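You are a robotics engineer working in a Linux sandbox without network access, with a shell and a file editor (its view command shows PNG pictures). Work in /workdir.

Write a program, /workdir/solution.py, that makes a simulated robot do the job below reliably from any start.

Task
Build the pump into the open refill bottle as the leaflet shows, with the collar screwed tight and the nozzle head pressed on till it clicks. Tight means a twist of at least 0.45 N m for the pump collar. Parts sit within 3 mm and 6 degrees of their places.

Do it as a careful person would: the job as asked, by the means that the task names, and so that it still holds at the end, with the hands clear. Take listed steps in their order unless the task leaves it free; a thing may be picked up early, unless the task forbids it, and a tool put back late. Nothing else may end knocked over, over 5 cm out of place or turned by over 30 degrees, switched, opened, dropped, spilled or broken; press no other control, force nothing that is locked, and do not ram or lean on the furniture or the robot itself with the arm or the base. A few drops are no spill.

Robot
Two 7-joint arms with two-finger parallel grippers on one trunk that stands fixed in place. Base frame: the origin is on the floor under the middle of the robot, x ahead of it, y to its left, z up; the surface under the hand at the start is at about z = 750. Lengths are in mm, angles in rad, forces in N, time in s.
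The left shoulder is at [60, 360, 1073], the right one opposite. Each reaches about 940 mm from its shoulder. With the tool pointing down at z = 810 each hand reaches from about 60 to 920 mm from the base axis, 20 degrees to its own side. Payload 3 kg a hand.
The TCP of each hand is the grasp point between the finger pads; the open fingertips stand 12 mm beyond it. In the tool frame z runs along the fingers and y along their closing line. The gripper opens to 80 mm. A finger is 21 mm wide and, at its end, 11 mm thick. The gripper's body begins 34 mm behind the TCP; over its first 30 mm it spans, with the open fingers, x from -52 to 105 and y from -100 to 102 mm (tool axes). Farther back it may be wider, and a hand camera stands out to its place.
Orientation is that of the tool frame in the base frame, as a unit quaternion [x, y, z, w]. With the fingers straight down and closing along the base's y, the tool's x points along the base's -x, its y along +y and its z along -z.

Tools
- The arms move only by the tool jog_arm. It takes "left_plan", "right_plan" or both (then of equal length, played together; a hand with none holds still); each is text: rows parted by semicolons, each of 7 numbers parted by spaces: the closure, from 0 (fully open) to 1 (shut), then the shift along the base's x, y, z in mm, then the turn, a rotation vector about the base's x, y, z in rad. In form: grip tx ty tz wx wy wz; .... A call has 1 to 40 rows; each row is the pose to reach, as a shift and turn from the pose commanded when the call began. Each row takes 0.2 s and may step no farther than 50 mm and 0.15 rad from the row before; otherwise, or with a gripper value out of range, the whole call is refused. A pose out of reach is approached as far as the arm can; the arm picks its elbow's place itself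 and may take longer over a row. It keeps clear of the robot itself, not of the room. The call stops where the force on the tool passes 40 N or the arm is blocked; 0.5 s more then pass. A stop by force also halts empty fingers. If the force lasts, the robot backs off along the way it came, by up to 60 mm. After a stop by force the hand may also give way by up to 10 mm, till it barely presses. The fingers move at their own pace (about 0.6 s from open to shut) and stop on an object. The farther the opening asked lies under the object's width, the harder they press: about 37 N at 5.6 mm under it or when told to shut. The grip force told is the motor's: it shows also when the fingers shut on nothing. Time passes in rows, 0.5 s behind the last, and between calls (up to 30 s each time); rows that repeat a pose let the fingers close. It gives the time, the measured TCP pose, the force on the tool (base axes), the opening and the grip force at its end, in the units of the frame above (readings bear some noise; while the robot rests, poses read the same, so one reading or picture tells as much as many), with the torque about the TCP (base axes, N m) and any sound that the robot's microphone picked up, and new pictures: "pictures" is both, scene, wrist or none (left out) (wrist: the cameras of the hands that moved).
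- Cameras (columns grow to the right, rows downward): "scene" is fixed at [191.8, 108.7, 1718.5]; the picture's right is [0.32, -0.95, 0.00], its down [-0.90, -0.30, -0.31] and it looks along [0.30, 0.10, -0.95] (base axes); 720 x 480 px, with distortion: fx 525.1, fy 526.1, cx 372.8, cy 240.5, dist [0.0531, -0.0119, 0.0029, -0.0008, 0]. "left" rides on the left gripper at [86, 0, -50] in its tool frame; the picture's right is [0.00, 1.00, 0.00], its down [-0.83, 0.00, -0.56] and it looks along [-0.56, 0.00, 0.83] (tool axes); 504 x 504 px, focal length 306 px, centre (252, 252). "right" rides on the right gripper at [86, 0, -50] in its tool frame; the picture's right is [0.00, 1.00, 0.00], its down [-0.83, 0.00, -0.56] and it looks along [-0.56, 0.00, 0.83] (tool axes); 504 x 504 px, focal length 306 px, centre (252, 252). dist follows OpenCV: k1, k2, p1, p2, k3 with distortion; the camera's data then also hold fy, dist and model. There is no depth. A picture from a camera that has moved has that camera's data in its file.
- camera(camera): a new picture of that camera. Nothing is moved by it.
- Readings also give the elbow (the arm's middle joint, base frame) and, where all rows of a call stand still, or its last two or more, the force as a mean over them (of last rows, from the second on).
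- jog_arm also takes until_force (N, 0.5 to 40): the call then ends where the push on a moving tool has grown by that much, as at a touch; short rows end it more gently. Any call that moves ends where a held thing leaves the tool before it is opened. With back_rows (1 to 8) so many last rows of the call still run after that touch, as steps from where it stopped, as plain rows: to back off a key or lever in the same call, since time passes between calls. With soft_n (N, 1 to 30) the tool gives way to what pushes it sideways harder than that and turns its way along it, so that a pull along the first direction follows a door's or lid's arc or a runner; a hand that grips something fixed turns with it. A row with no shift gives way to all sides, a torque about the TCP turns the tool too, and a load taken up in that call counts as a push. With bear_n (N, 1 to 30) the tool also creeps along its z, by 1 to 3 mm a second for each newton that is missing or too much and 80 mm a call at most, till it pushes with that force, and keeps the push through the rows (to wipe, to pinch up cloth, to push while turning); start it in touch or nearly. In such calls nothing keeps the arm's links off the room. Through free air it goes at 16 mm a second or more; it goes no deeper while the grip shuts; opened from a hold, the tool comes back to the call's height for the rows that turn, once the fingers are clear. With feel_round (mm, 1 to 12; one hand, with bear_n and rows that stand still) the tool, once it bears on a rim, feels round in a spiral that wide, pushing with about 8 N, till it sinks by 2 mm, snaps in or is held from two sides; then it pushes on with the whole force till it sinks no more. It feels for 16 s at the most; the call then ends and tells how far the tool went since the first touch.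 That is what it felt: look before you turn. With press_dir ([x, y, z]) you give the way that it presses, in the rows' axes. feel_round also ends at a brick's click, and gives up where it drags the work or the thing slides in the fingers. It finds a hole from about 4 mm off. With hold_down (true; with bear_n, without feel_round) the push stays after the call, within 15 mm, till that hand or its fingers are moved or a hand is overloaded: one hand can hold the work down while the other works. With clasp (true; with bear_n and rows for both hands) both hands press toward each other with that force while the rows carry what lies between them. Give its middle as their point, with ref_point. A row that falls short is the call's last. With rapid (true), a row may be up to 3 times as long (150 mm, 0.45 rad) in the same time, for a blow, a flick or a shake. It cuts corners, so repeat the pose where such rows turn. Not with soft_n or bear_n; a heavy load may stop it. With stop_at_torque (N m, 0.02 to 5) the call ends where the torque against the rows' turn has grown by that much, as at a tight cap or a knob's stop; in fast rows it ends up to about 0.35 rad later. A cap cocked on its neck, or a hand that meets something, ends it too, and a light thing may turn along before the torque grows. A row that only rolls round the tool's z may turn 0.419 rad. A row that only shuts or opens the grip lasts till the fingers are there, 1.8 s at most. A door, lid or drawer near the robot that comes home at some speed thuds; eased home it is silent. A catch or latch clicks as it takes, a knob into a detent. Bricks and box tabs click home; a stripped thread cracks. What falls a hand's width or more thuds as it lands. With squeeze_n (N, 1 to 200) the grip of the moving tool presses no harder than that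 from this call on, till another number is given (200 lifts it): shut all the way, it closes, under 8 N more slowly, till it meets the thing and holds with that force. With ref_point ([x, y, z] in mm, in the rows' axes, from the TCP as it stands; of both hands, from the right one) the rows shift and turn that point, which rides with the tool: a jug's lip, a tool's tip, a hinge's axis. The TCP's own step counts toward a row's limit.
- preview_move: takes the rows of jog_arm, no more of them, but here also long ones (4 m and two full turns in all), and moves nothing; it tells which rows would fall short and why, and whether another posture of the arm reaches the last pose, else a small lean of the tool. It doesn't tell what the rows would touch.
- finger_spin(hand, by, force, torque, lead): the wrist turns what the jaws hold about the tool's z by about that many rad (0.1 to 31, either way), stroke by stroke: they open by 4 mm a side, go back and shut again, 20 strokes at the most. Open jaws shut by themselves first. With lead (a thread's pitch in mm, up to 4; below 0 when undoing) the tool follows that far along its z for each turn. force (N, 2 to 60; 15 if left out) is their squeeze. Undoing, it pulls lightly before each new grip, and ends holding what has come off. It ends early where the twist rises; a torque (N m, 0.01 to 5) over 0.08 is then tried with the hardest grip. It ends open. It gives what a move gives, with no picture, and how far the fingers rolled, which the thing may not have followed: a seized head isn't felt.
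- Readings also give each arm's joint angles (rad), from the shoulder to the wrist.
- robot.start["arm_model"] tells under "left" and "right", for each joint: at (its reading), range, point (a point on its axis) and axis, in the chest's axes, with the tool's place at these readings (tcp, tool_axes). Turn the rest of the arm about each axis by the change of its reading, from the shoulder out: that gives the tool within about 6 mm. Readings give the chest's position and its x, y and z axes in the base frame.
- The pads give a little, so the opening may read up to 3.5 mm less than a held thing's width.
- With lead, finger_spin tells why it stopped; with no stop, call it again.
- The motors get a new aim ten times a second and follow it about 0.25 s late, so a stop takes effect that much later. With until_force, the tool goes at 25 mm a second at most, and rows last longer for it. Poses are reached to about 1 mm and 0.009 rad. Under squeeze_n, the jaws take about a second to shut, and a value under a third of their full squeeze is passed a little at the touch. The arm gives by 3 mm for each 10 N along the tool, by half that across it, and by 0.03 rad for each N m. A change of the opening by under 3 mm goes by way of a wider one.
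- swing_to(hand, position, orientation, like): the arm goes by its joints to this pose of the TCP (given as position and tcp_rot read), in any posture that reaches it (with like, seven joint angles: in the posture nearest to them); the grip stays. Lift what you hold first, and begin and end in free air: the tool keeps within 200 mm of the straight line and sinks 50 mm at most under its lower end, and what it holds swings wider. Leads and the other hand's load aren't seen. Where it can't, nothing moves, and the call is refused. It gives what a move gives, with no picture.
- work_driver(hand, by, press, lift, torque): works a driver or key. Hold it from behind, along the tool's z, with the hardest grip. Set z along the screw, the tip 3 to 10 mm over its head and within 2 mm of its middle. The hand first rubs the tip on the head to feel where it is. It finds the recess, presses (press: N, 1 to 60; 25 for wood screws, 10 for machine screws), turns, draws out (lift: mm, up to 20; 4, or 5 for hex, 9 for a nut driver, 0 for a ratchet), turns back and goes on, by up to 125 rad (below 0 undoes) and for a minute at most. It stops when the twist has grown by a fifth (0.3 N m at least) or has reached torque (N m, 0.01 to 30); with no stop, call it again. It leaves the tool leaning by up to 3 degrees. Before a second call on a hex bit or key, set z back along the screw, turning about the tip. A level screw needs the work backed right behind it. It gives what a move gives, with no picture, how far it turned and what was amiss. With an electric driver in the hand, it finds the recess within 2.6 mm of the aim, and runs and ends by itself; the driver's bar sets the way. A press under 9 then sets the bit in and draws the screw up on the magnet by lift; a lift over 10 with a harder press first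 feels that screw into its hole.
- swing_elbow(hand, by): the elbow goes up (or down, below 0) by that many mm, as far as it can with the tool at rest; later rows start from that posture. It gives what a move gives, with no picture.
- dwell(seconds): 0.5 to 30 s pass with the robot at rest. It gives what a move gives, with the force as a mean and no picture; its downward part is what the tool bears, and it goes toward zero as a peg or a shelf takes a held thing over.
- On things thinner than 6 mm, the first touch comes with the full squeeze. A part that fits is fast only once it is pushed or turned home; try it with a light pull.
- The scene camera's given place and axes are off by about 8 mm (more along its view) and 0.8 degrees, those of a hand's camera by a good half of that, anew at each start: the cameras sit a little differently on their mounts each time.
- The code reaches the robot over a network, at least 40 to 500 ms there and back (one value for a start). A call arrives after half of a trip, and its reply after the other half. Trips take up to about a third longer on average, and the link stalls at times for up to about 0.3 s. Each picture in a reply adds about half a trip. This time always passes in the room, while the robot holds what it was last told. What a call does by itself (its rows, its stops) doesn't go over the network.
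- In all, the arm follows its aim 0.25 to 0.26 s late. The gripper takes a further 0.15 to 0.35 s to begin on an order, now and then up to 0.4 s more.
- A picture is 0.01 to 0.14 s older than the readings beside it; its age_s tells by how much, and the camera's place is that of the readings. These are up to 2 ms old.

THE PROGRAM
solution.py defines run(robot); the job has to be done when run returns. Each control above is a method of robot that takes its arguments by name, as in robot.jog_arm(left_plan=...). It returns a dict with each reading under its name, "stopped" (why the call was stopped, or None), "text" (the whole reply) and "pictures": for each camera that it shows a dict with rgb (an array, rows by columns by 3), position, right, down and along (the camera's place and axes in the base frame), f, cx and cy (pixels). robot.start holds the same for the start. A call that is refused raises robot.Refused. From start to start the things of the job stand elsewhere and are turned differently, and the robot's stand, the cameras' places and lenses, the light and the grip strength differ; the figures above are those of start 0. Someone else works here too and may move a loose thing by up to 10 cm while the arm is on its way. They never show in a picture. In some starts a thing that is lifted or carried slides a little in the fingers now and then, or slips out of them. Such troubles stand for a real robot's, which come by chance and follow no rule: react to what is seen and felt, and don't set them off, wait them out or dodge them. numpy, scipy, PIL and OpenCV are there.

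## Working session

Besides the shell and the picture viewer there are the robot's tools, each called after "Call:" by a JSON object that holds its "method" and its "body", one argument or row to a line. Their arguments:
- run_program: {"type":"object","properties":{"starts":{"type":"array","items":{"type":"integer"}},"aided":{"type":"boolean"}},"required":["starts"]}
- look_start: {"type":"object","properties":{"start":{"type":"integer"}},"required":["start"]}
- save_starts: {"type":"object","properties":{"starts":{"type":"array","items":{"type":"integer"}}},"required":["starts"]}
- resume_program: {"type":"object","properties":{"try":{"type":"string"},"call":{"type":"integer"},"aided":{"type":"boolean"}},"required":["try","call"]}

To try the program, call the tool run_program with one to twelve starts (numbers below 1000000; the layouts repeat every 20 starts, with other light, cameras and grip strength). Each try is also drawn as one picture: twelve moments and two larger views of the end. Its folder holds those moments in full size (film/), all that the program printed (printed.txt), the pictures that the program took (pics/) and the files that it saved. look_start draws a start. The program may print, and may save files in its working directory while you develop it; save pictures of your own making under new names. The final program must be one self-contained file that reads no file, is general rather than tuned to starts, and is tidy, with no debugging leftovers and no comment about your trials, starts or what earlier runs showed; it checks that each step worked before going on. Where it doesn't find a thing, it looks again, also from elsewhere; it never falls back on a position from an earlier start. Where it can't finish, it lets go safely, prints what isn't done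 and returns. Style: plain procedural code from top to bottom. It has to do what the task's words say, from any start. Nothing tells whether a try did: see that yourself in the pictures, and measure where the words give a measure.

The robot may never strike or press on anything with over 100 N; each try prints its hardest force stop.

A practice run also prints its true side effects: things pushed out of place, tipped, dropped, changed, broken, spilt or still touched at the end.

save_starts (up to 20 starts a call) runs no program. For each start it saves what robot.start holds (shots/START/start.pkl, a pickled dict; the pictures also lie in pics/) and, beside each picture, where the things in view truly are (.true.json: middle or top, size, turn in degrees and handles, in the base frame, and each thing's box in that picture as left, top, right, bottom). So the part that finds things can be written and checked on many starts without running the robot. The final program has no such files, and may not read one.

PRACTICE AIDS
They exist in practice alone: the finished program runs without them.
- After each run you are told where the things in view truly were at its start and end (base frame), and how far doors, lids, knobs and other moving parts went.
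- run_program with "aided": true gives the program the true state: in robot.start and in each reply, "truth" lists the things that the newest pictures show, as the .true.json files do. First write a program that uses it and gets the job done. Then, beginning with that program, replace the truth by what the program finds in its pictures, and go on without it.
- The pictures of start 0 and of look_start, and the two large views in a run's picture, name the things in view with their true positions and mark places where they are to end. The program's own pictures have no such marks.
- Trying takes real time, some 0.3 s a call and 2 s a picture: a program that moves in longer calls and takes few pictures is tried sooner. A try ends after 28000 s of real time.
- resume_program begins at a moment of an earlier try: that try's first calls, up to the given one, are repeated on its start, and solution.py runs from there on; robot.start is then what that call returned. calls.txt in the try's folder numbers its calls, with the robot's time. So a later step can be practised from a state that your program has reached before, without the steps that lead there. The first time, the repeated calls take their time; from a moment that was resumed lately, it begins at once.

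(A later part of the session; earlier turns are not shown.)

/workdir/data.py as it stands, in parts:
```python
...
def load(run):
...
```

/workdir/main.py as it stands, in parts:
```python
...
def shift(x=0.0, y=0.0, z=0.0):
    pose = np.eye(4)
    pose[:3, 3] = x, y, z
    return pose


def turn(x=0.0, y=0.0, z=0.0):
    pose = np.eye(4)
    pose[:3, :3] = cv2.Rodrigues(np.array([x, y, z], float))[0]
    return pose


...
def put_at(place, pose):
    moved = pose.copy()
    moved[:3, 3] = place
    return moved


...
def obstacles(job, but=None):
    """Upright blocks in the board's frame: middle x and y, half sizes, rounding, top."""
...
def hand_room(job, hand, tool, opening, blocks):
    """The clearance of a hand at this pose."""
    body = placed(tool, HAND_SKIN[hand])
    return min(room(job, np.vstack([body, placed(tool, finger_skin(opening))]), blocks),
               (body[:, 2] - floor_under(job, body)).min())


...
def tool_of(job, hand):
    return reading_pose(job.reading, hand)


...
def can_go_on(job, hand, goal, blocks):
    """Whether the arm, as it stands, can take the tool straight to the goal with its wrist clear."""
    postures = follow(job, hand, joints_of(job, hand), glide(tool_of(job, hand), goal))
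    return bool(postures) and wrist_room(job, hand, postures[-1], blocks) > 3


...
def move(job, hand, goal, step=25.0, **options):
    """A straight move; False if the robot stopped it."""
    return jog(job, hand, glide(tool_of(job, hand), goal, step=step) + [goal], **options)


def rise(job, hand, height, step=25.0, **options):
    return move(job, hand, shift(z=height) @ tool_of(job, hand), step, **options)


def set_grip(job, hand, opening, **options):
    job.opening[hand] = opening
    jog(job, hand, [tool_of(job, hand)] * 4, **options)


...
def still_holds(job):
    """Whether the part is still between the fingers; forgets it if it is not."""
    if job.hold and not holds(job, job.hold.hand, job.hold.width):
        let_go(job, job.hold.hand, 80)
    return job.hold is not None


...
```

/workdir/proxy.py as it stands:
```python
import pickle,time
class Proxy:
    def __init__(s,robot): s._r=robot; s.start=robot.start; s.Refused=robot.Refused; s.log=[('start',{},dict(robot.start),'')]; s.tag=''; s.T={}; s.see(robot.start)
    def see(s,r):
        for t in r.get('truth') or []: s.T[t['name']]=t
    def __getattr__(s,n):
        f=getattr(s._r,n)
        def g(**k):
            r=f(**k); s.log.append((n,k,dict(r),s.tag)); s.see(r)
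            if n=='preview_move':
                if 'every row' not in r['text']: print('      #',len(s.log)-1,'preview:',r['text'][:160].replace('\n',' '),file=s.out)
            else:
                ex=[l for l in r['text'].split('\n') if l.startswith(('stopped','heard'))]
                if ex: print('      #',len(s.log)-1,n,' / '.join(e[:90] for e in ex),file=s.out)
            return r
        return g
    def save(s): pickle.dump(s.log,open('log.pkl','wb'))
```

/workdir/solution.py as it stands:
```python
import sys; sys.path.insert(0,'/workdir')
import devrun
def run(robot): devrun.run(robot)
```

```bash
cd /workdir; cat src/47_search.py src/50_plan.py; cat devrun.py; cat brief.sh calls.py
```

```text
def likeness(view, name):
    """How much each pixel looks like the part, from 0 to 1."""
    red, _, blue = cv2.split(cv2.GaussianBlur(view.rgb, (0, 0), 0.8))
    tint = (blue - red) / (blue + red + 20)
    bluish = np.clip((tint - np.median(tint) - 0.15) / 0.15, 0, 1)
    dark = np.clip((0.55 - view.grey / view.light) / 0.15, 0, 1)
    if name == "barrel":
        ground = cv2.medianBlur(view.rgb.astype(np.uint8), 61).astype(np.float32)
        paler = tint - (ground[..., 2] - ground[..., 0]) / (ground[..., 2] + ground[..., 0] + 20)
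        return np.clip((paler - 0.008) / 0.015, 0, 1) * np.clip((blue / (ground[..., 2] + 1) - 0.85) / 0.15, 0, 1) * (1 - bluish)
    if name == "spring":
        square = np.ones((5, 5))
        coils = cv2.morphologyEx(view.grey, cv2.MORPH_BLACKHAT, square) / (cv2.dilate(view.grey, square) + 0.3 * view.light)
        coils = cv2.morphologyEx(cv2.morphologyEx(coils, cv2.MORPH_CLOSE, square), cv2.MORPH_OPEN, square)
        solid = cv2.dilate(cv2.morphologyEx(np.maximum(bluish, dark), cv2.MORPH_OPEN, square), square)
        return np.clip((coils - 0.03) / 0.07, 0, 1) * (1 - solid)
    return bluish if name == "piston" else dark


def filled(job, views, maps, points):
    """How much each point in space looks like the part from all views that show it."""
    seen = np.array([in_sight(job, view, points, bottle_solids(job)) for view in views])
    likes = np.array([sample(image, pixels(job, view, points), 0) for view, image in zip(views, maps)])
    return ((seen * likes).sum(axis=0) / np.maximum(seen.sum(axis=0) + 0.2, 2.5)) ** 2 * (leaflet_gap(job, points) > 3)


@cache
def part_pattern(name):
    """Points just inside the part's surface, and points a little outside it."""
    skin = part_skin(name)
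    cloud = np.random.default_rng(0).uniform(skin.min(axis=0) - 9, skin.max(axis=0) + 9, (30000, 3))
    faces = [ConvexHull(solid).equations for solid in part_solids(name)]
    depth = np.min([(cloud @ face[:, :3].T + face[:, 3]).max(axis=1) for face in faces], axis=0)
    return cloud[(depth < 0) & (depth > -4)][:500], cloud[(depth > 3) & (depth < 8)][:500]


def stances(name):
    """The poses in which the part can rest on a floor at height 0, with its bulk over the origin."""
    bulk = np.average(part_discs(name)[:, :3], axis=0, weights=part_discs(name)[:, 3] ** 2)
    for tilt, spin, lift in STANCES[name]:
        round_from_above = tilt % 180 == 0 and name != "head"
        for yaw in radians(np.arange(0, 360, 360 if round_from_above else 10)):
            pose = turn(z=yaw) @ turn(x=radians(tilt)) @ turn(z=radians(spin)) @ shift(*-bulk)
            yield shift(z=lift - placed(pose, part_skin(name))[:, 2].min()) @ pose


def part_guesses(job, name, views, cell=2.5):
    """Score and pose of the likeliest places of a part, the best first."""
    maps = [likeness(view, name) for view in views]
    floor = plane_grid(job.board, np.arange(-230, 330, 4.0), np.arange(-400, 400, 4.0), 0)
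    floor[..., 2] = floor_under(job, floor)
    columns = sum(filled(job, views, maps, floor + [0, 0, height]) for height in (7, 17, 27))
    spots = cv2.GaussianBlur(columns, (0, 0), 1.5) - cv2.GaussianBlur(columns, (0, 0), 6)
    reach = int(max(LENGTH[name], 60) / cell) + 4
    across = np.arange(-reach, reach + 1) * cell
    block = corners_of(across, across, np.arange(26) * cell).reshape(len(across), len(across), -1, 3)
    steps = corners_of(range(-5, 6), range(-5, 6), [0])
    strides = np.array([block.shape[1] * block.shape[2], block.shape[2], 1])
    guesses = []
    for _ in range(5):
        row, column = np.unravel_index(spots.argmax(), spots.shape)
        cv2.circle(spots, (int(column), int(row)), 5, -1, -1)
        space = filled(job, views, maps, floor[row, column] + block).ravel()
        for pose in stances(name):
            cells = [np.rint(placed(pose, points) / cell) + [reach, reach, 0] for points in part_pattern(name)]
            inner, outer = (space[((steps @ strides)[:, None] + part[part[:, 2] >= 0] @ strides).astype(int)] for part in cells)
            scores = inner.mean(axis=1) - outer.mean(axis=1)
            guesses.append((scores.max(), shift(*floor[row, column] + cell * steps[scores.argmax()]) @ pose))
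    return sorted(guesses, key=first, reverse=True)


def find_part(job, name, views):
    """The pose of a loose part, or None if the views do not show it."""
    tried, found = [], []
    guesses = part_guesses(job, name, views)
    for score, guess in guesses:
        marks = placed(guess, part_discs(name)[:, :3])
        taken = any(norm((guess - other)[:2, 3]) < 20 for other in job.loose.values() if name == "head")
        if score > max(0.15, 0.7 * guesses[0][0]) and not taken and all(abs(marks - other).max() > 15 for other in tried):
            tried.append(marks)
            pose, quality = fit_loose(job, name, views, guess, 3)
            found.append((quality + score, quality, pose))
            if quality > 0.8 or len(tried) == 6:
                break
    _, quality, pose = max(found, key=first, default=(0, 0, None))
    return pose if quality > 0.6 else None


# ---------------------------------------------------------------- choosing how to hold a part

def sight_room(job, tool, target, blocks):
    """How far the camera's line of sight to the target keeps from the blocks."""
    return room(job, np.linspace((tool @ LENS)[:3, 3], target, 14)[:-2], blocks)


def tip_lift(job, tool, opening):
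    """How far the tool has to be raised for its fingertips to clear the floor."""
    tips = placed(tool, finger_skin(opening))
    return max(0, (floor_under(job, tips) + 2 - tips[:, 2]).max())


def grip_place(name, pose):
    """Where along its axis a part is gripped and how wide it is there: at its top, if that is free."""
    by_foot = name in FOOT_WIDTH and tilt_of(pose) > radians(50 if name == "head" else 135)
    return (2.0, FOOT_WIDTH[name]) if by_foot else (GRIP_AT[name], WIDTH[name])


def grip_choices(job, name, pose):
    """Cost, hand and tool pose of each grip that suits the part as it lies."""
    height, width = grip_place(name, pose)
    lying = abs(pose[2, 2]) < 0.7
    level = np.arctan2(pose[2, 1], pose[2, 0])
    yaws = level + radians([0, 180, 15, -15, 30, -30] if lying else np.arange(0, 360, 15))
    if name == "head" and not lying:
        yaws = radians([0, 15, -15, 30, -30, 180, 165, 195, 150, 210])
    upright_lean = pi * (pose[2, 2] < 0)
    leans = radians([-60, -75, -90, -105, 75, 90, 105]) if lying else upright_lean + radians(np.arange(-40, 41, 10))
    skin, body = placed(pose, part_skin(name)), cKDTree(BODY_SKIN)
    for yaw, lean in product(yaws, leans):
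        overhang = max(0, 12 * abs(np.cos(lean)) + 10.5 * abs(np.sin(lean)) - 12)
        tool = pose @ shift(z=height + overhang * np.sign(height - LENGTH[name] / 2)) @ pointing(yaw, lean)
        lift = tip_lift(job, tool, width + 24)
        tool = shift(z=lift) @ tool
        if tool[2, 2] > -0.7 or lift > 12 or body.query(placed(inv(tool), skin))[0].min() < 12:
            continue
        cost = 0.3 * lift + 3 * abs(np.sin(yaw)) * (name == "head")
        cost += 20 * abs(tool[2, 1]) + 2 * abs(abs(lean) - pi / 2) if lying else 6 * abs(lean - upright_lean)
        for hand, side in SIDE.items():
            away = tool[:2, 3] - [60, side * 360]
            easy_yaw = np.arctan2(away[1], away[0]) - side * radians(20) + pi
            stretch = norm(away) / 200 + max(0, norm(away) - 550) / 50
            yield cost + stretch - np.cos(yaw_of(tool) - easy_yaw), hand, tool


def roomy_grips(job, name, pose, blocks):
    """The grips for which there is room, the best first; a narrow gap or a blocked view puts one back."""
    height, width = grip_place(name, pose)
    target, waiting = placed(pose, [0, 0, max(height - 10, 10)]), []
    for cost, hand, tool in sorted(grip_choices(job, name, pose), key=first):
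        gaps = {opening: hand_room(job, hand, tool, opening, blocks) for opening in (width + 24, width + 12)}
        opening = max(gaps, key=lambda opening: min(gaps[opening], 8))
        if gaps[opening] > 2:
            hidden = sight_room(job, shift(z=HOVER) @ tool, target, blocks) < 8
            insort(waiting, (cost + max(0, 80 / gaps[opening] - 3.2) + 6 * hidden, hand, tool, opening), key=first)
        while waiting and waiting[0][0] <= cost:
            yield waiting.pop(0)[1:]
    yield from (grip[1:] for grip in waiting)


def spout_error(job, pose):
    return wrapped(yaw_of(pose) - yaw_of(job.board) - SPOUT_ON_BOARD)


def seat_choices(job, name, hand, held):
    """Tool poses that put the part in its place, the best first; held is its pose in the tool's frame."""
    place = shift(*job.axis, SEAT_Z[name] + 30 * (name == "spring")) @ turn(z=yaw_of(job.board) + SPOUT_ON_BOARD)
    tools = [place @ turn(z=yaw) @ inv(held) for yaw in radians(np.arange(0, 360, 15))]
    camera_side, wrist_side = np.array([-0.85, 0.5 * SIDE[hand], 0]), np.array([-0.4, 0.9 * SIDE[hand], 0])
    by_ease = sorted(tools, key=lambda tool: 2 * tool[:3, 2] @ wrist_side - tool[:3, 0] @ camera_side)
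    if name == "head":
        by_ease = tools[:1] + (by_ease if abs(held[2, 2]) < 0.6 else [])
    blocks = obstacles(job, but=name)
    for tool in by_ease:
        if hand_room(job, hand, tool, WIDTH[name] + 12, blocks[blocks[:, 5] < NECK_Z]) > 5:
            yield tool


def over_seat(name, seat, held):
    return shift(z=VIEW_Z[name] - (seat @ held)[2, 3]) @ seat


def can_seat(job, name, hand, tool, pose):
    held = inv(tool) @ pose
    for seat in seat_choices(job, name, hand, held) if held[2, 2] < 0.5 else ():
        joints = reaches(job, hand, seat)
        if joints is not None and wrist_room(job, hand, joints, obstacles(job, but=name)) > 10:
            if follow(job, hand, joints, [over_seat(name, seat, held)], 0.08):
                return True
    return False


def grip_plans(job, name, pose, serves):
    """Hand, tool pose and opening with which the part can be taken so that the grip serves its end, the best first."""
    blocks = obstacles(job, but=name)
    for hand, tool, opening in roomy_grips(job, name, pose, blocks):
        if any(hand == bad_hand and norm(turn_between(tool, bad)) < 0.4 and norm((tool - bad)[:3, 3]) < 20
               for bad_hand, bad in job.bad_grips):
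            continue
        joints = reaches(job, hand, tool)
        if joints is not None and wrist_room(job, hand, joints, blocks) > 8 and serves(job, name, hand, tool, pose):
            yield hand, tool, opening


def at_turn_of(job, name):
    """The job as it will stand when the parts before this one are built in."""
    before = ORDER[:ORDER.index(name)]
    loose = {other: pose for other, pose in job.loose.items() if other not in before}
    return SimpleNamespace(**{**vars(job), "built": before, "loose": loose})


def has_room(job, name, pose):
    """Whether a part that lies so can be taken and built in when its turn comes."""
    return any(grip_plans(at_turn_of(job, name), name, pose, can_seat))


def spare_choices(job, name, hand, tool, pose):
    """Tool poses that set a part, gripped so, down on the board where it has room; from upside down, on its side."""
    blocks, opening = obstacles(job, but=name), grip_place(name, pose)[1] + 12
    tips = radians([70, -70] if pose[2, 2] < -0.7 else [0])
    for (x, y), yaw, tip in product(SPARE_SPOTS, radians([0, 45, -45, 90, -90, 135, -135, 180]), tips):
        step = turn(z=yaw) @ tool @ turn(y=tip) @ inv(tool)
        skin = placed(step @ pose, part_skin(name))
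        step = job.board @ shift(*([x, y] - skin.mean(axis=0)[:2]), BOARD_Z - skin[:, 2].min()) @ step
        goal = shift(z=tip_lift(job, step @ tool, opening)) @ step @ tool
        if room(job, placed(step @ pose, part_skin(name)), blocks) > 15 and hand_room(job, hand, goal, opening, blocks) > 8:
            joints = reaches(job, hand, goal)
            if joints is not None and wrist_room(job, hand, joints, blocks) > 15 and (tip or has_room(job, name, step @ pose)):
                yield goal


def can_shift(job, name, hand, tool, pose):
    return next(spare_choices(job, name, hand, tool, pose), None) is not None


def watch_choices(job, hand, target):
    """Tool poses from which this hand's camera sees, from the side, what the other hand holds over the target."""
    worker = tool_of(job, other_of(hand))
    screen = cKDTree(placed(worker, HAND_SKIN[other_of(hand)]))
    blocks = obstacles(job)
    choices = []
    for yaw, lean, distance in product(radians(np.arange(0, 360, 15)), radians([10, 20, 30, -85]), (200, 230, 260, 300)):
        tool = facing(target, distance, yaw, lean)
        lens = tool @ LENS
        across = abs(lens[:2, 2] @ worker[:2, 1]) / norm(lens[:2, 2])
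        own_side = lens[:2, 2] @ [0.5, -0.85 * SIDE[hand]] / norm(lens[:2, 2])
        sight = np.linspace(lens[:3, 3], target + [0, 0, 10], 25)
        if across > 0.55 and own_side > 0.2 and screen.query(sight)[0].min() > 18:
            choices.append((distance / 100 - across - 0.5 * own_side + 2 * abs(lens[2, 2] + 0.6), tool))
    for _, tool in sorted(choices, key=first):
        joints = reaches(job, hand, tool) if hand_room(job, hand, tool, 80, blocks) > 20 else None
        if joints is not None and other_arm_room(job, hand, tool, joints) > 30:
            yield tool


"""Runs main.py with logging; truth (if aided) is only logged."""
import main as M, numpy as np, time, traceback, functools, pickle
from proxy import Proxy
from truthlib import tpose,NAMES
INV={v:k for k,v in NAMES.items()}
np.set_printoptions(precision=1,suppress=True,linewidth=200)
def short(v):
    if isinstance(v,np.ndarray) and v.shape==(4,4): return f'{v[:3,3]} t{np.degrees(M.tilt_of(v)):.1f} y{np.degrees(M.yaw_of(v)):.0f}'
    if isinstance(v,(float,np.floating)): return f'{v:.2f}'
    if isinstance(v,tuple): return ', '.join(short(x) for x in v)
    if isinstance(v,list): return f'[{len(v)}]'
    return str(v)
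def run(robot,hook=None):
    t0=time.time(); P=Proxy(robot); out=open('dev.txt','w'); P.out=out; depth=[0]; J=[]; count={}
    def wrap(fn,enter=False):
        f=getattr(M,fn)
        @functools.wraps(f)
        def g(job,*a,**k):
            J[:]=[job]; name=next((x for x in a if isinstance(x,str) and x in M.ORDER),job.hold.name if job.hold else ''); old=P.tag
            count[fn]=count.get(fn,0)+1
            if enter: P.tag=f'{name} {fn}'; out.write(f'{"  "*depth[0]}> {fn} {name} #{len(P.log)} {job.reading["time_s"]:.0f}s\n'); depth[0]+=1
            try: r=f(job,*a,**k)
            finally: depth[0]-=enter; P.tag=old
            x=''
            if fn in('find_opening','finish'): x=f'axis {job.axis}'
            if fn in('lower_in',): h=job.hold; x=f'foot {(M.tool_of(job,h.hand)@h.held)[:3,3]} clicked {job.clicked}'
            if fn=='take' and job.hold: x=f'{job.hold.hand} w{job.reading[job.hold.hand+"_grip_width"]} f{job.reading[job.hold.hand+"_grasp_force"]}'
            if fn in('find_part','fit_held','seen_in_bottle','spring_in_barrel') and INV.get(name) in P.T: t=P.T[INV[name]]; x=f'   TRUE {t["centre"]} t{t["tilt"]} y{t["yaw"]} z{t["foot_top_z"][0]}'
            if fn=='seen_in_bottle' and name in('collar','head'): x+=' bottle '+str([(t['centre'],t['yaw']) for n,t in P.T.items() if 'bottle' in n])
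            if fn in('fit_held','take','seen_in_bottle','survey'): P.log.append(('job',dict(fn=fn,name=name),dict(board=job.board,mount=dict(job.mount),leaflet=job.leaflet,loose=dict(job.loose),axis=job.axis,built=list(job.built),held=job.hold.held if job.hold else None,result=r),P.tag))
            out.write(f'{"  "*depth[0]}{fn} {name}: {short(r)} {x}\n'); out.flush(); return r
        setattr(M,fn,g)
    for fn in ('survey','take','set_down','carry','check_hold','lower_in','seen_in_bottle','spring_in_barrel','screw_on','press_home','turn_spout','locate_board'): wrap(fn,True)
    for fn in ('calibrate','find_leaflet','find_part','fit_held','find_opening','finish','approach'): wrap(fn)
    if hook: hook(M,P)
    try: M.run(P)
    except Exception: traceback.print_exc(); traceback.print_exc(file=out)
    finally:
        P.save(); out.close()
        print(len(J[0].built),{k[:6]:count.get(k,0) for k in ('survey','take','check_hold','lower_in','screw_on','press_home','set_down','turn_spout')},f'real {time.time()-t0:.0f} cpu {time.process_time():.0f}')
#!/bin/bash
# prints the unusual lines of a run's dev log
grep -E "False|None$|> survey|set_down|turn_spout|press_home|preview|Error|approach|heard: [^s]" $1/dev.txt | grep -vE "clicked False" | cut -c1-${2:-150}
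import pickle,sys,numpy as np
L=pickle.load(open(sys.argv[1]+'/log.pkl','rb'))
for i in range(int(sys.argv[2]),int(sys.argv[3])):
    n,k,r,tag=L[i]
    if n in('preview_move','job'): continue
    h='left' if 'left_plan' in k or k.get('hand')=='left' or k.get('camera')=='left' else 'right'
    print(i,n[:6],h[0],{a:b for a,b in k.items() if not isinstance(b,str)} or '',(r.get('stopped') or '')[:60],*[r.get(h+'_'+x,'') for x in('position','contact_force','grip_width','grasp_force')])
```

```bash
cd /workdir; grep -n -A8 "> take collar" runs/020_start109/dev.txt | head -30; grep -n -A8 "> take head" runs/020_start92/dev.txt | head -24;  grep -n -A8 "> take head" runs/020_start94/dev.txt | head -24; grep -n "find_part collar" runs/020_start109/dev.txt; grep -n "find_part head" runs/020_start9{2,4}/dev.txt
```

```text
56:> take collar #158 324s
57-  approach collar: right, [ 349.3 -217.1  791.4] t157.3 y-130, 52.70, [2] 
58-take collar: False 
59-> survey collar #165 354s
60-  calibrate : 0.10 
61-  find_leaflet : [688.  40.   0.] t0.0 y5 
62-  find_part collar: [ 344.2 -280.9  750.2] t0.0 y-0    TRUE [344.0, -280.0, 768.0] t0 y24.0 z750.0
63-  find_part head: [ 449.3 -131.   756.2] t0.0 y51    TRUE [458.0, -120.0, 767.0] t0 y51.0 z756.0
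64-survey collar: None 
65:> take collar #202 413s
66-  approach collar: right, [ 344.2 -280.9  786.8] t150.0 y-151, 52.70, [2] 
67-take collar: True right w28.1 f33.0
68-> carry collar #214 460s
69-carry collar: True 
70-> check_hold collar #216 465s
71-  fit_held collar: [494.1 -21.  990.6] t1.0 y-92, 0.86    TRUE [494.0, -20.0, 1008.0] t0 y-67.0 z990.0
72-  find_opening collar: None axis [494.  -20.3]
73-check_hold collar: True 
76:> take head #221 484s
77-  approach head: right, [ 512.8 -111.1  778.3] t180.0 y179, 53.50, [2] 
78-      # 233 jog_arm stopped in row 5 (right hand): the held thing left the tool; the commanded pose is now the
79-take head: False 
80-> survey head #237 506s
81-  calibrate : 0.10 
82-  find_leaflet : [700. 204.   0.] t0.0 y-13 
83-  find_part head: [ 513.2 -111.   756.5] t0.0 y-173    TRUE [499.0, -113.0, 767.0] t0 y-173.0 z756.0
84-survey head: None 
85:> take head #274 555s
86-  approach head: right, [ 513.2 -111.   778.5] t180.0 y-158, 53.50, [2] 
87-take head: True right w28.4 f39.3
88-> carry head #286 583s
89-carry head: True 
90-> check_hold head #288 587s
91-  fit_held head: [492.7  78.9 986.6] t0.3 y-91, 0.96    TRUE [492.0, 65.0, 997.0] t1 y-91.0 z985.0
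92-  find_opening head: None axis [491.8  79.9]
93-check_hold head: True 
76:> take head #227 476s
77-  approach head: right, [593.5 -93.  778. ] t180.0 y-42, 53.50, [1] 
78-take head: False 
79-> survey head #242 504s
80-  calibrate : 0.10 
81-  find_leaflet : [736.  64.   0.] t0.0 y1 
82-  find_part head: [533.  -81.9 756. ] t0.0 y-89    TRUE [533.0, -96.0, 767.0] t0 y-89.0 z756.0
83-survey head: None 
84:> take head #279 559s
85-  approach head: right, [533.  -81.9 780.9] t160.0 y-89, 53.50, [2] 
86-take head: True right w28.5 f27.7
87-> carry head #291 594s
88-carry head: True 
89-> check_hold head #293 597s
90-  fit_held head: [492.3  26.6 982.3] t1.2 y-92, 0.77    TRUE [492.0, 14.0, 993.0] t0 y-92.0 z982.0
91-  find_opening head: None axis [493.1  28.9]
92-check_hold head: True 
6:  find_part collar: [ 353.3 -214.3  755.1] t7.6 y-0    TRUE [351.0, -215.0, 771.0] t10 y17.0 z749.0
62:  find_part collar: [ 344.2 -280.9  750.2] t0.0 y-0    TRUE [344.0, -280.0, 768.0] t0 y24.0 z750.0
runs/020_start92/dev.txt:7:  find_part head: [ 512.8 -111.1  756.3] t0.0 y179    TRUE [499.0, -111.0, 767.0] t0 y179.0 z756.0
runs/020_start92/dev.txt:83:  find_part head: [ 513.2 -111.   756.5] t0.0 y-173    TRUE [499.0, -113.0, 767.0] t0 y-173.0 z756.0
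runs/020_start94/dev.txt:7:  find_part head: [593.5 -93.  756. ] t0.0 y-42    TRUE [604.0, -102.0, 767.0] t0 y-42.0 z756.0
runs/020_start94/dev.txt:82:  find_part head: [533.  -81.9 756. ] t0.0 y-89    TRUE [533.0, -96.0, 767.0] t0 y-89.0 z756.0
```

```bash
cd /workdir; python calls.py runs/020_start92 222 238; echo; python calls.py runs/020_start94 228 243; echo; python calls.py runs/020_start109 155 166; cat lv.py; cat exp1.py; cat off.py
```

```text
222 jog_ar l   [400.6, 399.0, 1129.4] [-1.2, 0.0, 0.0] 79.7 0.2
224 jog_ar r   [510.8, -160.9, 895.3] [-0.4, 0.1, 0.3] 79.8 0.0
225 camera r      
227 jog_ar r   [513.2, -112.2, 839.8] [0.4, 0.6, 0.5] 79.8 0.0
228 camera r      
229 jog_ar r   [513.3, -111.4, 829.0] [-0.5, 0.7, -0.2] 53.9 0.1
230 jog_ar r {'until_force': 6}  [513.7, -109.5, 778.1] [-0.4, 0.7, 0.9] 53.9 0.0
231 jog_ar r   [513.0, -111.1, 778.0] [0.1, 1.0, -0.1] 53.9 0.0
232 jog_ar r {'squeeze_n': 40}  [513.0, -111.0, 778.0] [0.1, 0.1, 0.3] 28.2 38.8
233 jog_ar r  stopped in row 5 (right hand): the held thing left the tool; [513.4, -112.0, 837.7] [0.1, -0.5, -0.3] 0.0 30.4
234 jog_ar r   [513.4, -112.0, 837.7] [0.1, -0.8, 0.3] 52.8 0.0
235 jog_ar r   [513.6, -112.4, 888.1] [-0.8, -0.2, 0.0] 52.8 0.0

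228 jog_ar l   [397.6, 401.2, 1129.1] [-0.4, 0.4, 0.0] 79.8 0.1
230 jog_ar r   [592.6, -94.4, 838.0] [0.4, -0.1, 0.2] 79.9 0.2
231 camera r      
232 jog_ar r   [593.6, -93.1, 829.0] [-0.6, 0.2, 0.1] 53.9 0.1
233 jog_ar r {'until_force': 6}  [593.1, -92.1, 777.2] [0.0, 1.0, 0.0] 53.9 0.1
234 jog_ar r   [593.2, -93.5, 777.2] [0.4, 0.0, -0.8] 53.9 0.0
235 jog_ar r   [593.9, -92.4, 778.2] [0.0, -0.3, 0.6] 53.9 0.0
236 jog_ar r   [593.4, -93.2, 779.0] [-0.1, -0.4, -0.4] 53.9 0.0
237 jog_ar r   [593.2, -92.9, 777.5] [0.9, 0.8, -0.3] 53.9 0.0
238 jog_ar r {'squeeze_n': 40}  [593.2, -92.9, 777.5] [0.1, 0.5, 0.3] 0.0 19.5
239 jog_ar r   [593.2, -92.9, 777.6] [-0.3, -0.1, 0.5] 53.6 0.0
240 jog_ar r   [593.2, -91.7, 828.4] [-0.3, 0.9, -0.1] 53.6 0.1

155 jog_ar r   [479.6, -61.8, 1052.7] [-0.2, 0.0, 0.0] 79.8 0.1
156 camera r      
159 jog_ar r   [387.4, -248.7, 913.0] [0.7, -0.1, 0.8] 79.8 0.1
160 camera r      
162 jog_ar r   [348.7, -218.1, 851.6] [-0.5, -0.3, -0.3] 79.8 0.0
163 camera r      
import pickle,sys,numpy as np,cv2
from rect import tile
L=pickle.load(open(sys.argv[1]+'/log.pkl','rb')); ims=[]
for a in sys.argv[3:]:
    for i,(n,k,r,tag) in enumerate(L):
        if a==str(i) or (not a.isdigit() and a in tag):
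            for c,p in r.get('pictures',{}).items():
                m=p['rgb']; m=m[:,108:612] if c=='scene' else m[::-1,::-1] if p['down'][2]>0 else m
                m=np.ascontiguousarray(m); cv2.putText(m,f'{i} {c[0]} {tag}',(3,14),0,.5,(255,0,0)); ims.append(m)
tile(ims,int(sys.argv[2]))
import main as M, numpy as np, pickle
from proxy import Proxy
from off import state
import sys
def run(robot):
    job=state('/workdir/runs/016_start62'); P=Proxy(robot); P.out=sys.stdout; P.start=job.robot.start; job.robot=P; job.reading=robot.start
    h='right'
    def tr():
        M.look(job,h); print([(n,t['centre'],t['yaw']) for n,t in P.T.items() if n in('nozzle head','pump piston','pump collar','refill bottle')])
    pose=M.seen_in_bottle(job,'head',h); print(pose[:3,3],np.degrees(M.yaw_of(pose)))
    tool=M.put_at(M.placed(pose,[0,0,20]),M.turn(z=M.yaw_of(pose))@M.pointing(np.pi))
    job.opening[h]=46
    print(M.travel(job,h,M.shift(z=40)@tool),M.move(job,h,tool,5,until_force=5))
    M.set_grip(job,h,0,squeeze_n=20); print(job.reading[h+'_grip_width'])
    for a in (0.1,0.2,0.4):
        print(M.move(job,h,M.tool_of(job,h)@M.turn(z=a),stop_at_torque=0.3),job.reading[h+'_moment']); tr()
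    M.let_go(job,h,46)
    pose=M.seen_in_bottle(job,'head',h); print(pose if pose is None else (pose[:3,3],np.degrees(M.yaw_of(pose)))); tr()
    P.save()
import pickle,numpy as np
import main as M
from types import SimpleNamespace as NS
np.set_printoptions(precision=1,suppress=True,linewidth=220)
def state(run,upto=None):
    L=pickle.load(open(run+'/log.pkl','rb'))[:upto]
    job=M.new_job(NS(start=L[0][2]))
    st=[r for n,k,r,t in L if n=='job'][-1]
    for k in ('board','mount','leaflet','loose','axis','built'): setattr(job,k,st[k])
    job.reading=[r for n,k,r,t in L if 'left_position' in r][-1]
    return job
```

```bash
cd /workdir; python lv.py runs/020_start94 2 231; python - <<'E'
import pickle
L=pickle.load(open('/workdir/runs/020_start94/log.pkl','rb'))
for i in (231,):
    print([(t.get('name'),t.get('centre')) for t in L[i][2].get('truth',[])] if isinstance(L[i][2].get('truth'),list) else L[i][2].get('truth'))
E
```

```text
[('pump barrel', [493.0, 29.0, 839.0]), ('pump spring', [493.0, 28.0, 880.0]), ('pump piston', [493.0, 29.0, 926.0]), ('pump collar', [493.0, 29.0, 900.0]), ('nozzle head', [604.0, -102.0, 767.0]), ('refill bottle', [493.0, 29.0, 826.0]), ('pump board', [483.0, 29.0, 766.0]), ('pump leaflet', [830.0, 63.0, 883.0]), ('long peg', [593.0, -435.0, 795.0]), ('short peg', [518.0, -450.0, 780.0]), ('washed cap', [411.0, -435.0, 767.0]), ('lens box', [408.0, 535.0, 759.0]), ('long peg', [593.0, -495.0, 795.0]), ('wipes box', [513.0, 530.0, 758.0]), ('bottle brush', [478.0, -495.0, 812.0]), ('peg board', [503.0, -495.0, 764.0])]
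```

View /workdir/pics/m.png

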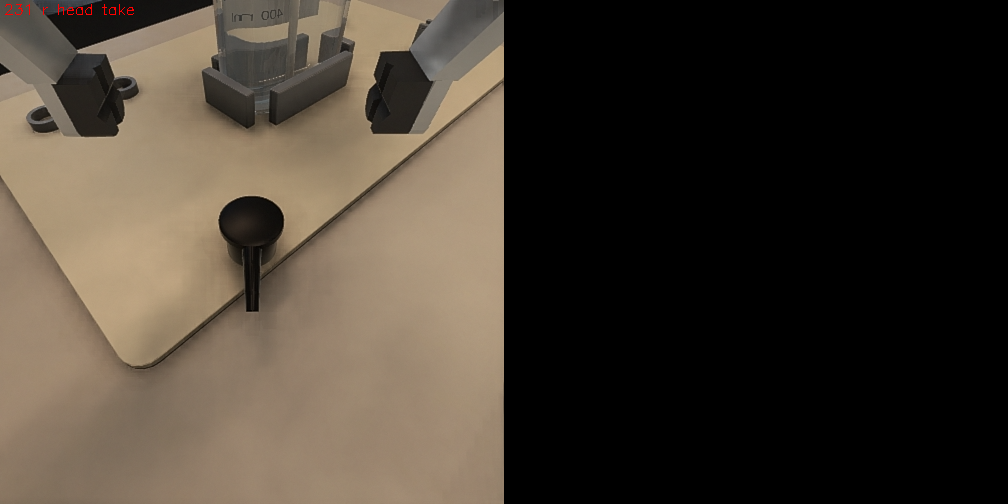

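```bash
cd /workdir; cat > drops.py <<'E'
"""Dev only: injects drops so that the recovery code gets exercised."""
import numpy as np, os, zlib
def hook_for(p_low=1.0,p_carry=0.0,p_over=0.0,names=None):
    def hook(M,P):
        rng=np.random.default_rng(zlib.crc32(os.getcwd().encode())); done=set()
        def drop(job,why):
            h=job.hold.hand; name=job.hold.name; done.add(name)
            P.out.write(f'      INJECT drop False {name} {why} at {M.tool_of(job,h)[:3,3]}\n')
            M.set_grip(job,h,80); M.set_grip(job,h,0)
        take,carry=M.take,M.carry
        def take2(job,name,serves):
            r=take(job,name,serves)
            if r and name not in done and (names is None or name in names) and rng.random()<p_low:
                h=job.hold.hand; tool=M.tool_of(job,h)
                M.rise(job,h,rng.uniform(10,60)); tool=M.tool_of(job,h)
                if name!='barrel':
                    for _ in range(20):
                        a=rng.uniform(0,2*np.pi); t=rng.uniform(0.4,0.9)
                        goal=M.put_at(tool[:3,3],M.turn(t*np.cos(a),t*np.sin(a),0)@tool)
                        if M.hand_room(job,h,goal,80,M.obstacles(job))>15 and M.can_go_on(job,h,goal,M.obstacles(job)):
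                            M.move(job,h,goal); break
                drop(job,'low')
            return r
        def carry2(job):
            r=carry(job)
            if r and job.hold.name not in done and (names is None or job.hold.name in names):
                u=rng.random(); h=job.hold.hand
                if u<p_over: drop(job,'over'); return M.still_holds(job)
                if u<p_over+p_carry:
                    d=np.array([rng.uniform(-60,60),M.SIDE[h]*rng.uniform(40,150),0]); M.move(job,h,M.shift(*d)@M.tool_of(job,h))
                    drop(job,'carry'); return M.still_holds(job)
            return r
        M.take,M.carry=take2,carry2
    return hook
E
printf "import sys; sys.path.insert(0,'/workdir')\nimport devrun,drops\ndef run(robot): devrun.run(robot,drops.hook_for(1.0))\n" > solution.py; cat proxy.py
```

```text
import pickle,time
class Proxy:
    def __init__(s,robot): s._r=robot; s.start=robot.start; s.Refused=robot.Refused; s.log=[('start',{},dict(robot.start),'')]; s.tag=''; s.T={}; s.see(robot.start)
    def see(s,r):
        for t in r.get('truth') or []: s.T[t['name']]=t
    def __getattr__(s,n):
        f=getattr(s._r,n)
        def g(**k):
            r=f(**k); s.log.append((n,k,dict(r),s.tag)); s.see(r)
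            if n=='preview_move':
                if 'every row' not in r['text']: print('      #',len(s.log)-1,'preview:',r['text'][:160].replace('\n',' '),file=s.out)
            else:
                ex=[l for l in r['text'].split('\n') if l.startswith(('stopped','heard'))]
                if ex: print('      #',len(s.log)-1,n,' / '.join(e[:90] for e in ex),file=s.out)
            return r
        return g
    def save(s): pickle.dump(s.log,open('log.pkl','wb'))
```

Call:
{"method": "run_program", "body": {
  "starts": [96,97,98,99],
  "aided": true
}}

```text
start 96: the program ran to its end; ended at 815 s after 369 calls; force stops 1, the hardest at 40 N; side effects: none; picture: runs/021_start96/film.png
truly, at the start (base frame, mm): pump barrel middle [490.0, 54.0, 782.0], turned -90.0 degrees; pump spring middle [495.0, -259.0, 776.0], turned 159.0 degrees; pump piston middle [588.0, -31.0, 782.0], turned 104.0 degrees; pump collar middle [344.0, -29.0, 771.0], turned 25.0 degrees; nozzle head middle [565.0, -279.0, 767.0], turned -74.0 degrees; long peg middle [593.0, -535.0, 795.0], turned -90.0 degrees; bottle brush middle [478.0, -595.0, 812.0], turned -90.0 degrees; pump leaflet middle [837.0, 47.0, 883.0], turned -89.0 degrees; refill bottle middle [493.0, -71.0, 826.0], turned -90.0 degrees; short peg middle [518.0, -550.0, 780.0], turned -90.0 degrees; long peg middle [593.0, -595.0, 795.0], turned -90.0 degrees; washed cap middle [411.0, -535.0, 767.0], turned -90.0 degrees; pump board middle [483.0, -71.0, 766.0], turned -90.0 degrees; peg board middle [503.0, -595.0, 764.0], turned -90.0 degrees; washed cap middle [411.0, -595.0, 767.0], turned -90.0 degrees; short peg middle [518.0, -640.0, 780.0], turned -90.0 degrees
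truly, at the end (base frame, mm): pump barrel middle [493.0, -73.0, 839.0], turned -34.0 degrees; pump piston middle [545.0, -19.0, 763.0], turned 100.0 degrees; pump collar middle [344.0, -29.0, 771.0], turned 25.0 degrees; nozzle head middle [565.0, -279.0, 767.0], turned -74.0 degrees; bottle brush middle [478.0, -595.0, 812.0], turned -90.0 degrees; lens box middle [408.0, 435.0, 759.0], turned -86.0 degrees; washed cap middle [411.0, -535.0, 767.0], turned -90.0 degrees; wipes box middle [513.0, 430.0, 758.0], turned -95.0 degrees; short peg middle [518.0, -550.0, 780.0], turned -90.0 degrees; washed cap middle [411.0, -595.0, 767.0], turned -90.0 degrees; long peg middle [593.0, -535.0, 795.0], turned -90.0 degrees; brown mailer right inner wall middle [446.0, 554.0, 751.0], turned to -0.0 degrees (shut 90.0, open 0.0); brown mailer right wall top middle [446.0, 585.0, 751.0], turned to -0.0 degrees (shut 90.0, open 0.0); peg board middle [503.0, -595.0, 764.0], turned -90.0 degrees; long peg middle [593.0, -595.0, 795.0], turned -90.0 degrees; brown mailer right outer wall middle [446.0, 618.0, 751.0], turned to -0.0 degrees (shut 90.0, open 0.0)
truly, parts that move: brown mailer right inner wall turns from 90 (shut) to 0 (open) degrees: -0 at the start, -0 to -0 on the way, -0 at the end; brown mailer right wall top turns from 90 (shut) to 0 (open) degrees: -0 at the start, -0 to -0 on the way, -0 at the end; brown mailer right outer wall turns from 90 (shut) to 0 (open) degrees: -0 at the start, -0 to -0 on the way, -0 at the end; brown mailer right front ear turns from 90 (shut) to 0 (open) degrees: -0 at the start, -0 to -0 on the way, -0 at the end
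Not done: piston, collar, head; there is no room to grip the piston
2 {'survey': 5, 'take': 7, 'check_': 2, 'lower_': 2, 'screw_': 0, 'press_': 0, 'set_do': 0, 'turn_s': 0} real 1222 cpu 273

start 97: the program ran to its end; ended at 211 s after 109 calls; force stops 0; side effects: none; picture: runs/021_start97/film.png
truly, at the start (base frame, mm): pump barrel middle [590.0, 104.0, 782.0], turned -90.0 degrees; pump spring middle [491.0, 94.0, 776.0], turned 178.0 degrees; pump piston middle [648.0, -98.0, 782.0], turned -149.0 degrees; pump collar middle [504.0, -209.0, 774.0], turned 112.0 degrees; nozzle head middle [663.0, -215.0, 767.0], turned 150.0 degrees; refill bottle middle [593.0, -21.0, 826.0], turned -90.0 degrees; pump board middle [583.0, -21.0, 766.0], turned -90.0 degrees; bottle brush middle [578.0, -545.0, 812.0], turned -90.0 degrees; washed cap middle [511.0, -485.0, 767.0], turned -90.0 degrees; short peg middle [618.0, -500.0, 780.0], turned -90.0 degrees; washed cap middle [511.0, -545.0, 767.0], turned -90.0 degrees; long peg middle [693.0, -485.0, 795.0], turned -90.0 degrees; wipes box middle [613.0, 480.0, 758.0], turned -95.0 degrees
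truly, at the end (base frame, mm): pump barrel middle [794.0, 169.0, 761.0], turned 114.0 degrees; pump spring middle [491.0, 94.0, 776.0], turned 178.0 degrees; pump piston middle [648.0, -98.0, 782.0], turned -149.0 degrees; pump collar middle [504.0, -209.0, 774.0], turned 112.0 degrees; nozzle head middle [663.0, -215.0, 767.0], turned 150.0 degrees; bottle brush middle [578.0, -545.0, 812.0], turned -90.0 degrees; washed cap middle [511.0, -485.0, 767.0], turned -90.0 degrees; lens box middle [508.0, 485.0, 759.0], turned -86.0 degrees; washed cap middle [511.0, -545.0, 767.0], turned -90.0 degrees; short peg middle [618.0, -500.0, 780.0], turned -90.0 degrees; washed cap middle [511.0, -605.0, 767.0], turned -90.0 degrees; wipes box middle [613.0, 480.0, 758.0], turned -95.0 degrees
Not done: barrel, spring, piston, collar, head; there is no room to grip the barrel
0 {'survey': 2, 'take': 2, 'check_': 0, 'lower_': 0, 'screw_': 0, 'press_': 0, 'set_do': 0, 'turn_s': 0} real 424 cpu 129

start 98: the program ran to its end; ended at 313 s after 160 calls; force stops 0; side effects: none; picture: runs/021_start98/film.png
truly, at the start (base frame, mm): pump barrel middle [490.0, 154.0, 782.0], turned -90.0 degrees; pump spring middle [564.0, 31.0, 776.0], turned -143.0 degrees; pump piston middle [363.0, 114.0, 782.0], turned -51.0 degrees; pump collar middle [365.0, 175.0, 774.0], turned 40.0 degrees; nozzle head middle [328.0, -17.0, 761.0], turned 94.0 degrees; pump leaflet middle [811.0, -85.0, 883.0], turned -73.0 degrees; wipes box middle [513.0, 530.0, 758.0], turned -95.0 degrees; refill bottle middle [493.0, 29.0, 826.0], turned -90.0 degrees; lens box middle [408.0, 535.0, 759.0], turned -86.0 degrees; pump board middle [483.0, 29.0, 766.0], turned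 -90.0 degrees; brown mailer right inner wall middle [446.0, 654.0, 751.0], turned to -0.0 degrees (shut 90.0, open 0.0); brown mailer right wall top middle [446.0, 685.0, 751.0], turned to -0.0 degrees (shut 90.0, open 0.0)
truly, at the end (base frame, mm): pump barrel middle [667.0, 110.0, 763.0], turned 32.0 degrees; pump spring middle [564.0, 31.0, 776.0], turned -143.0 degrees; pump piston middle [363.0, 114.0, 782.0], turned -51.0 degrees; pump collar middle [365.0, 175.0, 774.0], turned 40.0 degrees; nozzle head middle [328.0, -17.0, 761.0], turned 94.0 degrees; bottle brush middle [478.0, -495.0, 812.0], turned -90.0 degrees; washed cap middle [411.0, -435.0, 767.0], turned -90.0 degrees; washed cap middle [411.0, -495.0, 767.0], turned -90.0 degrees; short peg middle [518.0, -450.0, 780.0], turned -90.0 degrees; washed cap middle [411.0, -555.0, 767.0], turned -90.0 degrees; long peg middle [593.0, -435.0, 795.0], turned -90.0 degrees; lens box middle [408.0, 535.0, 759.0], turned -86.0 degrees; short peg middle [518.0, -540.0, 780.0], turned -90.0 degrees; peg board middle [503.0, -495.0, 764.0], turned -90.0 degrees; long peg middle [593.0, -495.0, 795.0], turned -90.0 degrees; wipes box middle [513.0, 530.0, 758.0], turned -95.0 degrees
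truly, parts that move: brown mailer right inner wall turns from 90 (shut) to 0 (open) degrees: -0 at the start, -0 to -0 on the way, -0 at the end; brown mailer right wall top turns from 90 (shut) to 0 (open) degrees: -0 at the start, -0 to -0 on the way, -0 at the end
Not done: barrel, spring, piston, collar, head; the barrel is nowhere to be seen
0 {'survey': 2, 'take': 1, 'check_': 0, 'lower_': 0, 'screw_': 0, 'press_': 0, 'set_do': 0, 'turn_s': 0} real 541 cpu 163

start 99: the program ran to its end; ended at 1167 s after 599 calls; force stops 0; side effects: none; picture: runs/021_start99/film.png
truly, at the start (base frame, mm): pump barrel middle [440.0, 154.0, 782.0], turned -90.0 degrees; pump spring middle [534.0, 80.0, 776.0], turned 52.0 degrees; pump piston middle [581.0, -64.0, 776.0], turned 96.0 degrees; pump collar middle [347.0, 49.0, 774.0], turned -160.0 degrees; nozzle head middle [559.0, -143.0, 767.0], turned 69.0 degrees; refill bottle middle [443.0, 29.0, 826.0], turned -90.0 degrees; pump board middle [433.0, 29.0, 766.0], turned -90.0 degrees; long peg middle [543.0, -435.0, 795.0], turned -90.0 degrees; wipes box middle [463.0, 530.0, 758.0], turned -95.0 degrees; short peg middle [468.0, -450.0, 780.0], turned -90.0 degrees; long peg middle [543.0, -495.0, 795.0], turned -90.0 degrees; lens box middle [358.0, 535.0, 759.0], turned -86.0 degrees; pump leaflet middle [817.0, 2.0, 883.0], turned -91.0 degrees; washed cap middle [361.0, -435.0, 767.0], turned -90.0 degrees
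truly, at the end (base frame, mm): pump piston middle [444.0, 29.0, 926.0], turned 158.0 degrees; pump collar middle [444.0, 29.0, 900.0], turned 40.0 degrees; nozzle head middle [443.0, 15.0, 952.0], turned -92.0 degrees; bottle brush middle [428.0, -495.0, 812.0], turned -90.0 degrees; short peg middle [468.0, -450.0, 780.0], turned -90.0 degrees; washed cap middle [361.0, -435.0, 767.0], turned -90.0 degrees; long peg middle [543.0, -435.0, 795.0], turned -90.0 degrees; washed cap middle [361.0, -495.0, 767.0], turned -90.0 degrees; long peg middle [543.0, -495.0, 795.0], turned -90.0 degrees; short peg middle [468.0, -540.0, 780.0], turned -90.0 degrees; lens box middle [358.0, 535.0, 759.0], turned -86.0 degrees; peg board middle [453.0, -495.0, 764.0], turned -90.0 degrees; wipes box middle [463.0, 530.0, 758.0], turned -95.0 degrees; washed cap middle [361.0, -555.0, 767.0], turned -90.0 degrees; long peg middle [543.0, -555.0, 795.0], turned -90.0 degrees
5 {'survey': 6, 'take': 10, 'check_': 7, 'lower_': 5, 'screw_': 1, 'press_': 0, 'set_do': 0, 'turn_s': 1} real 1845 cpu 404
```

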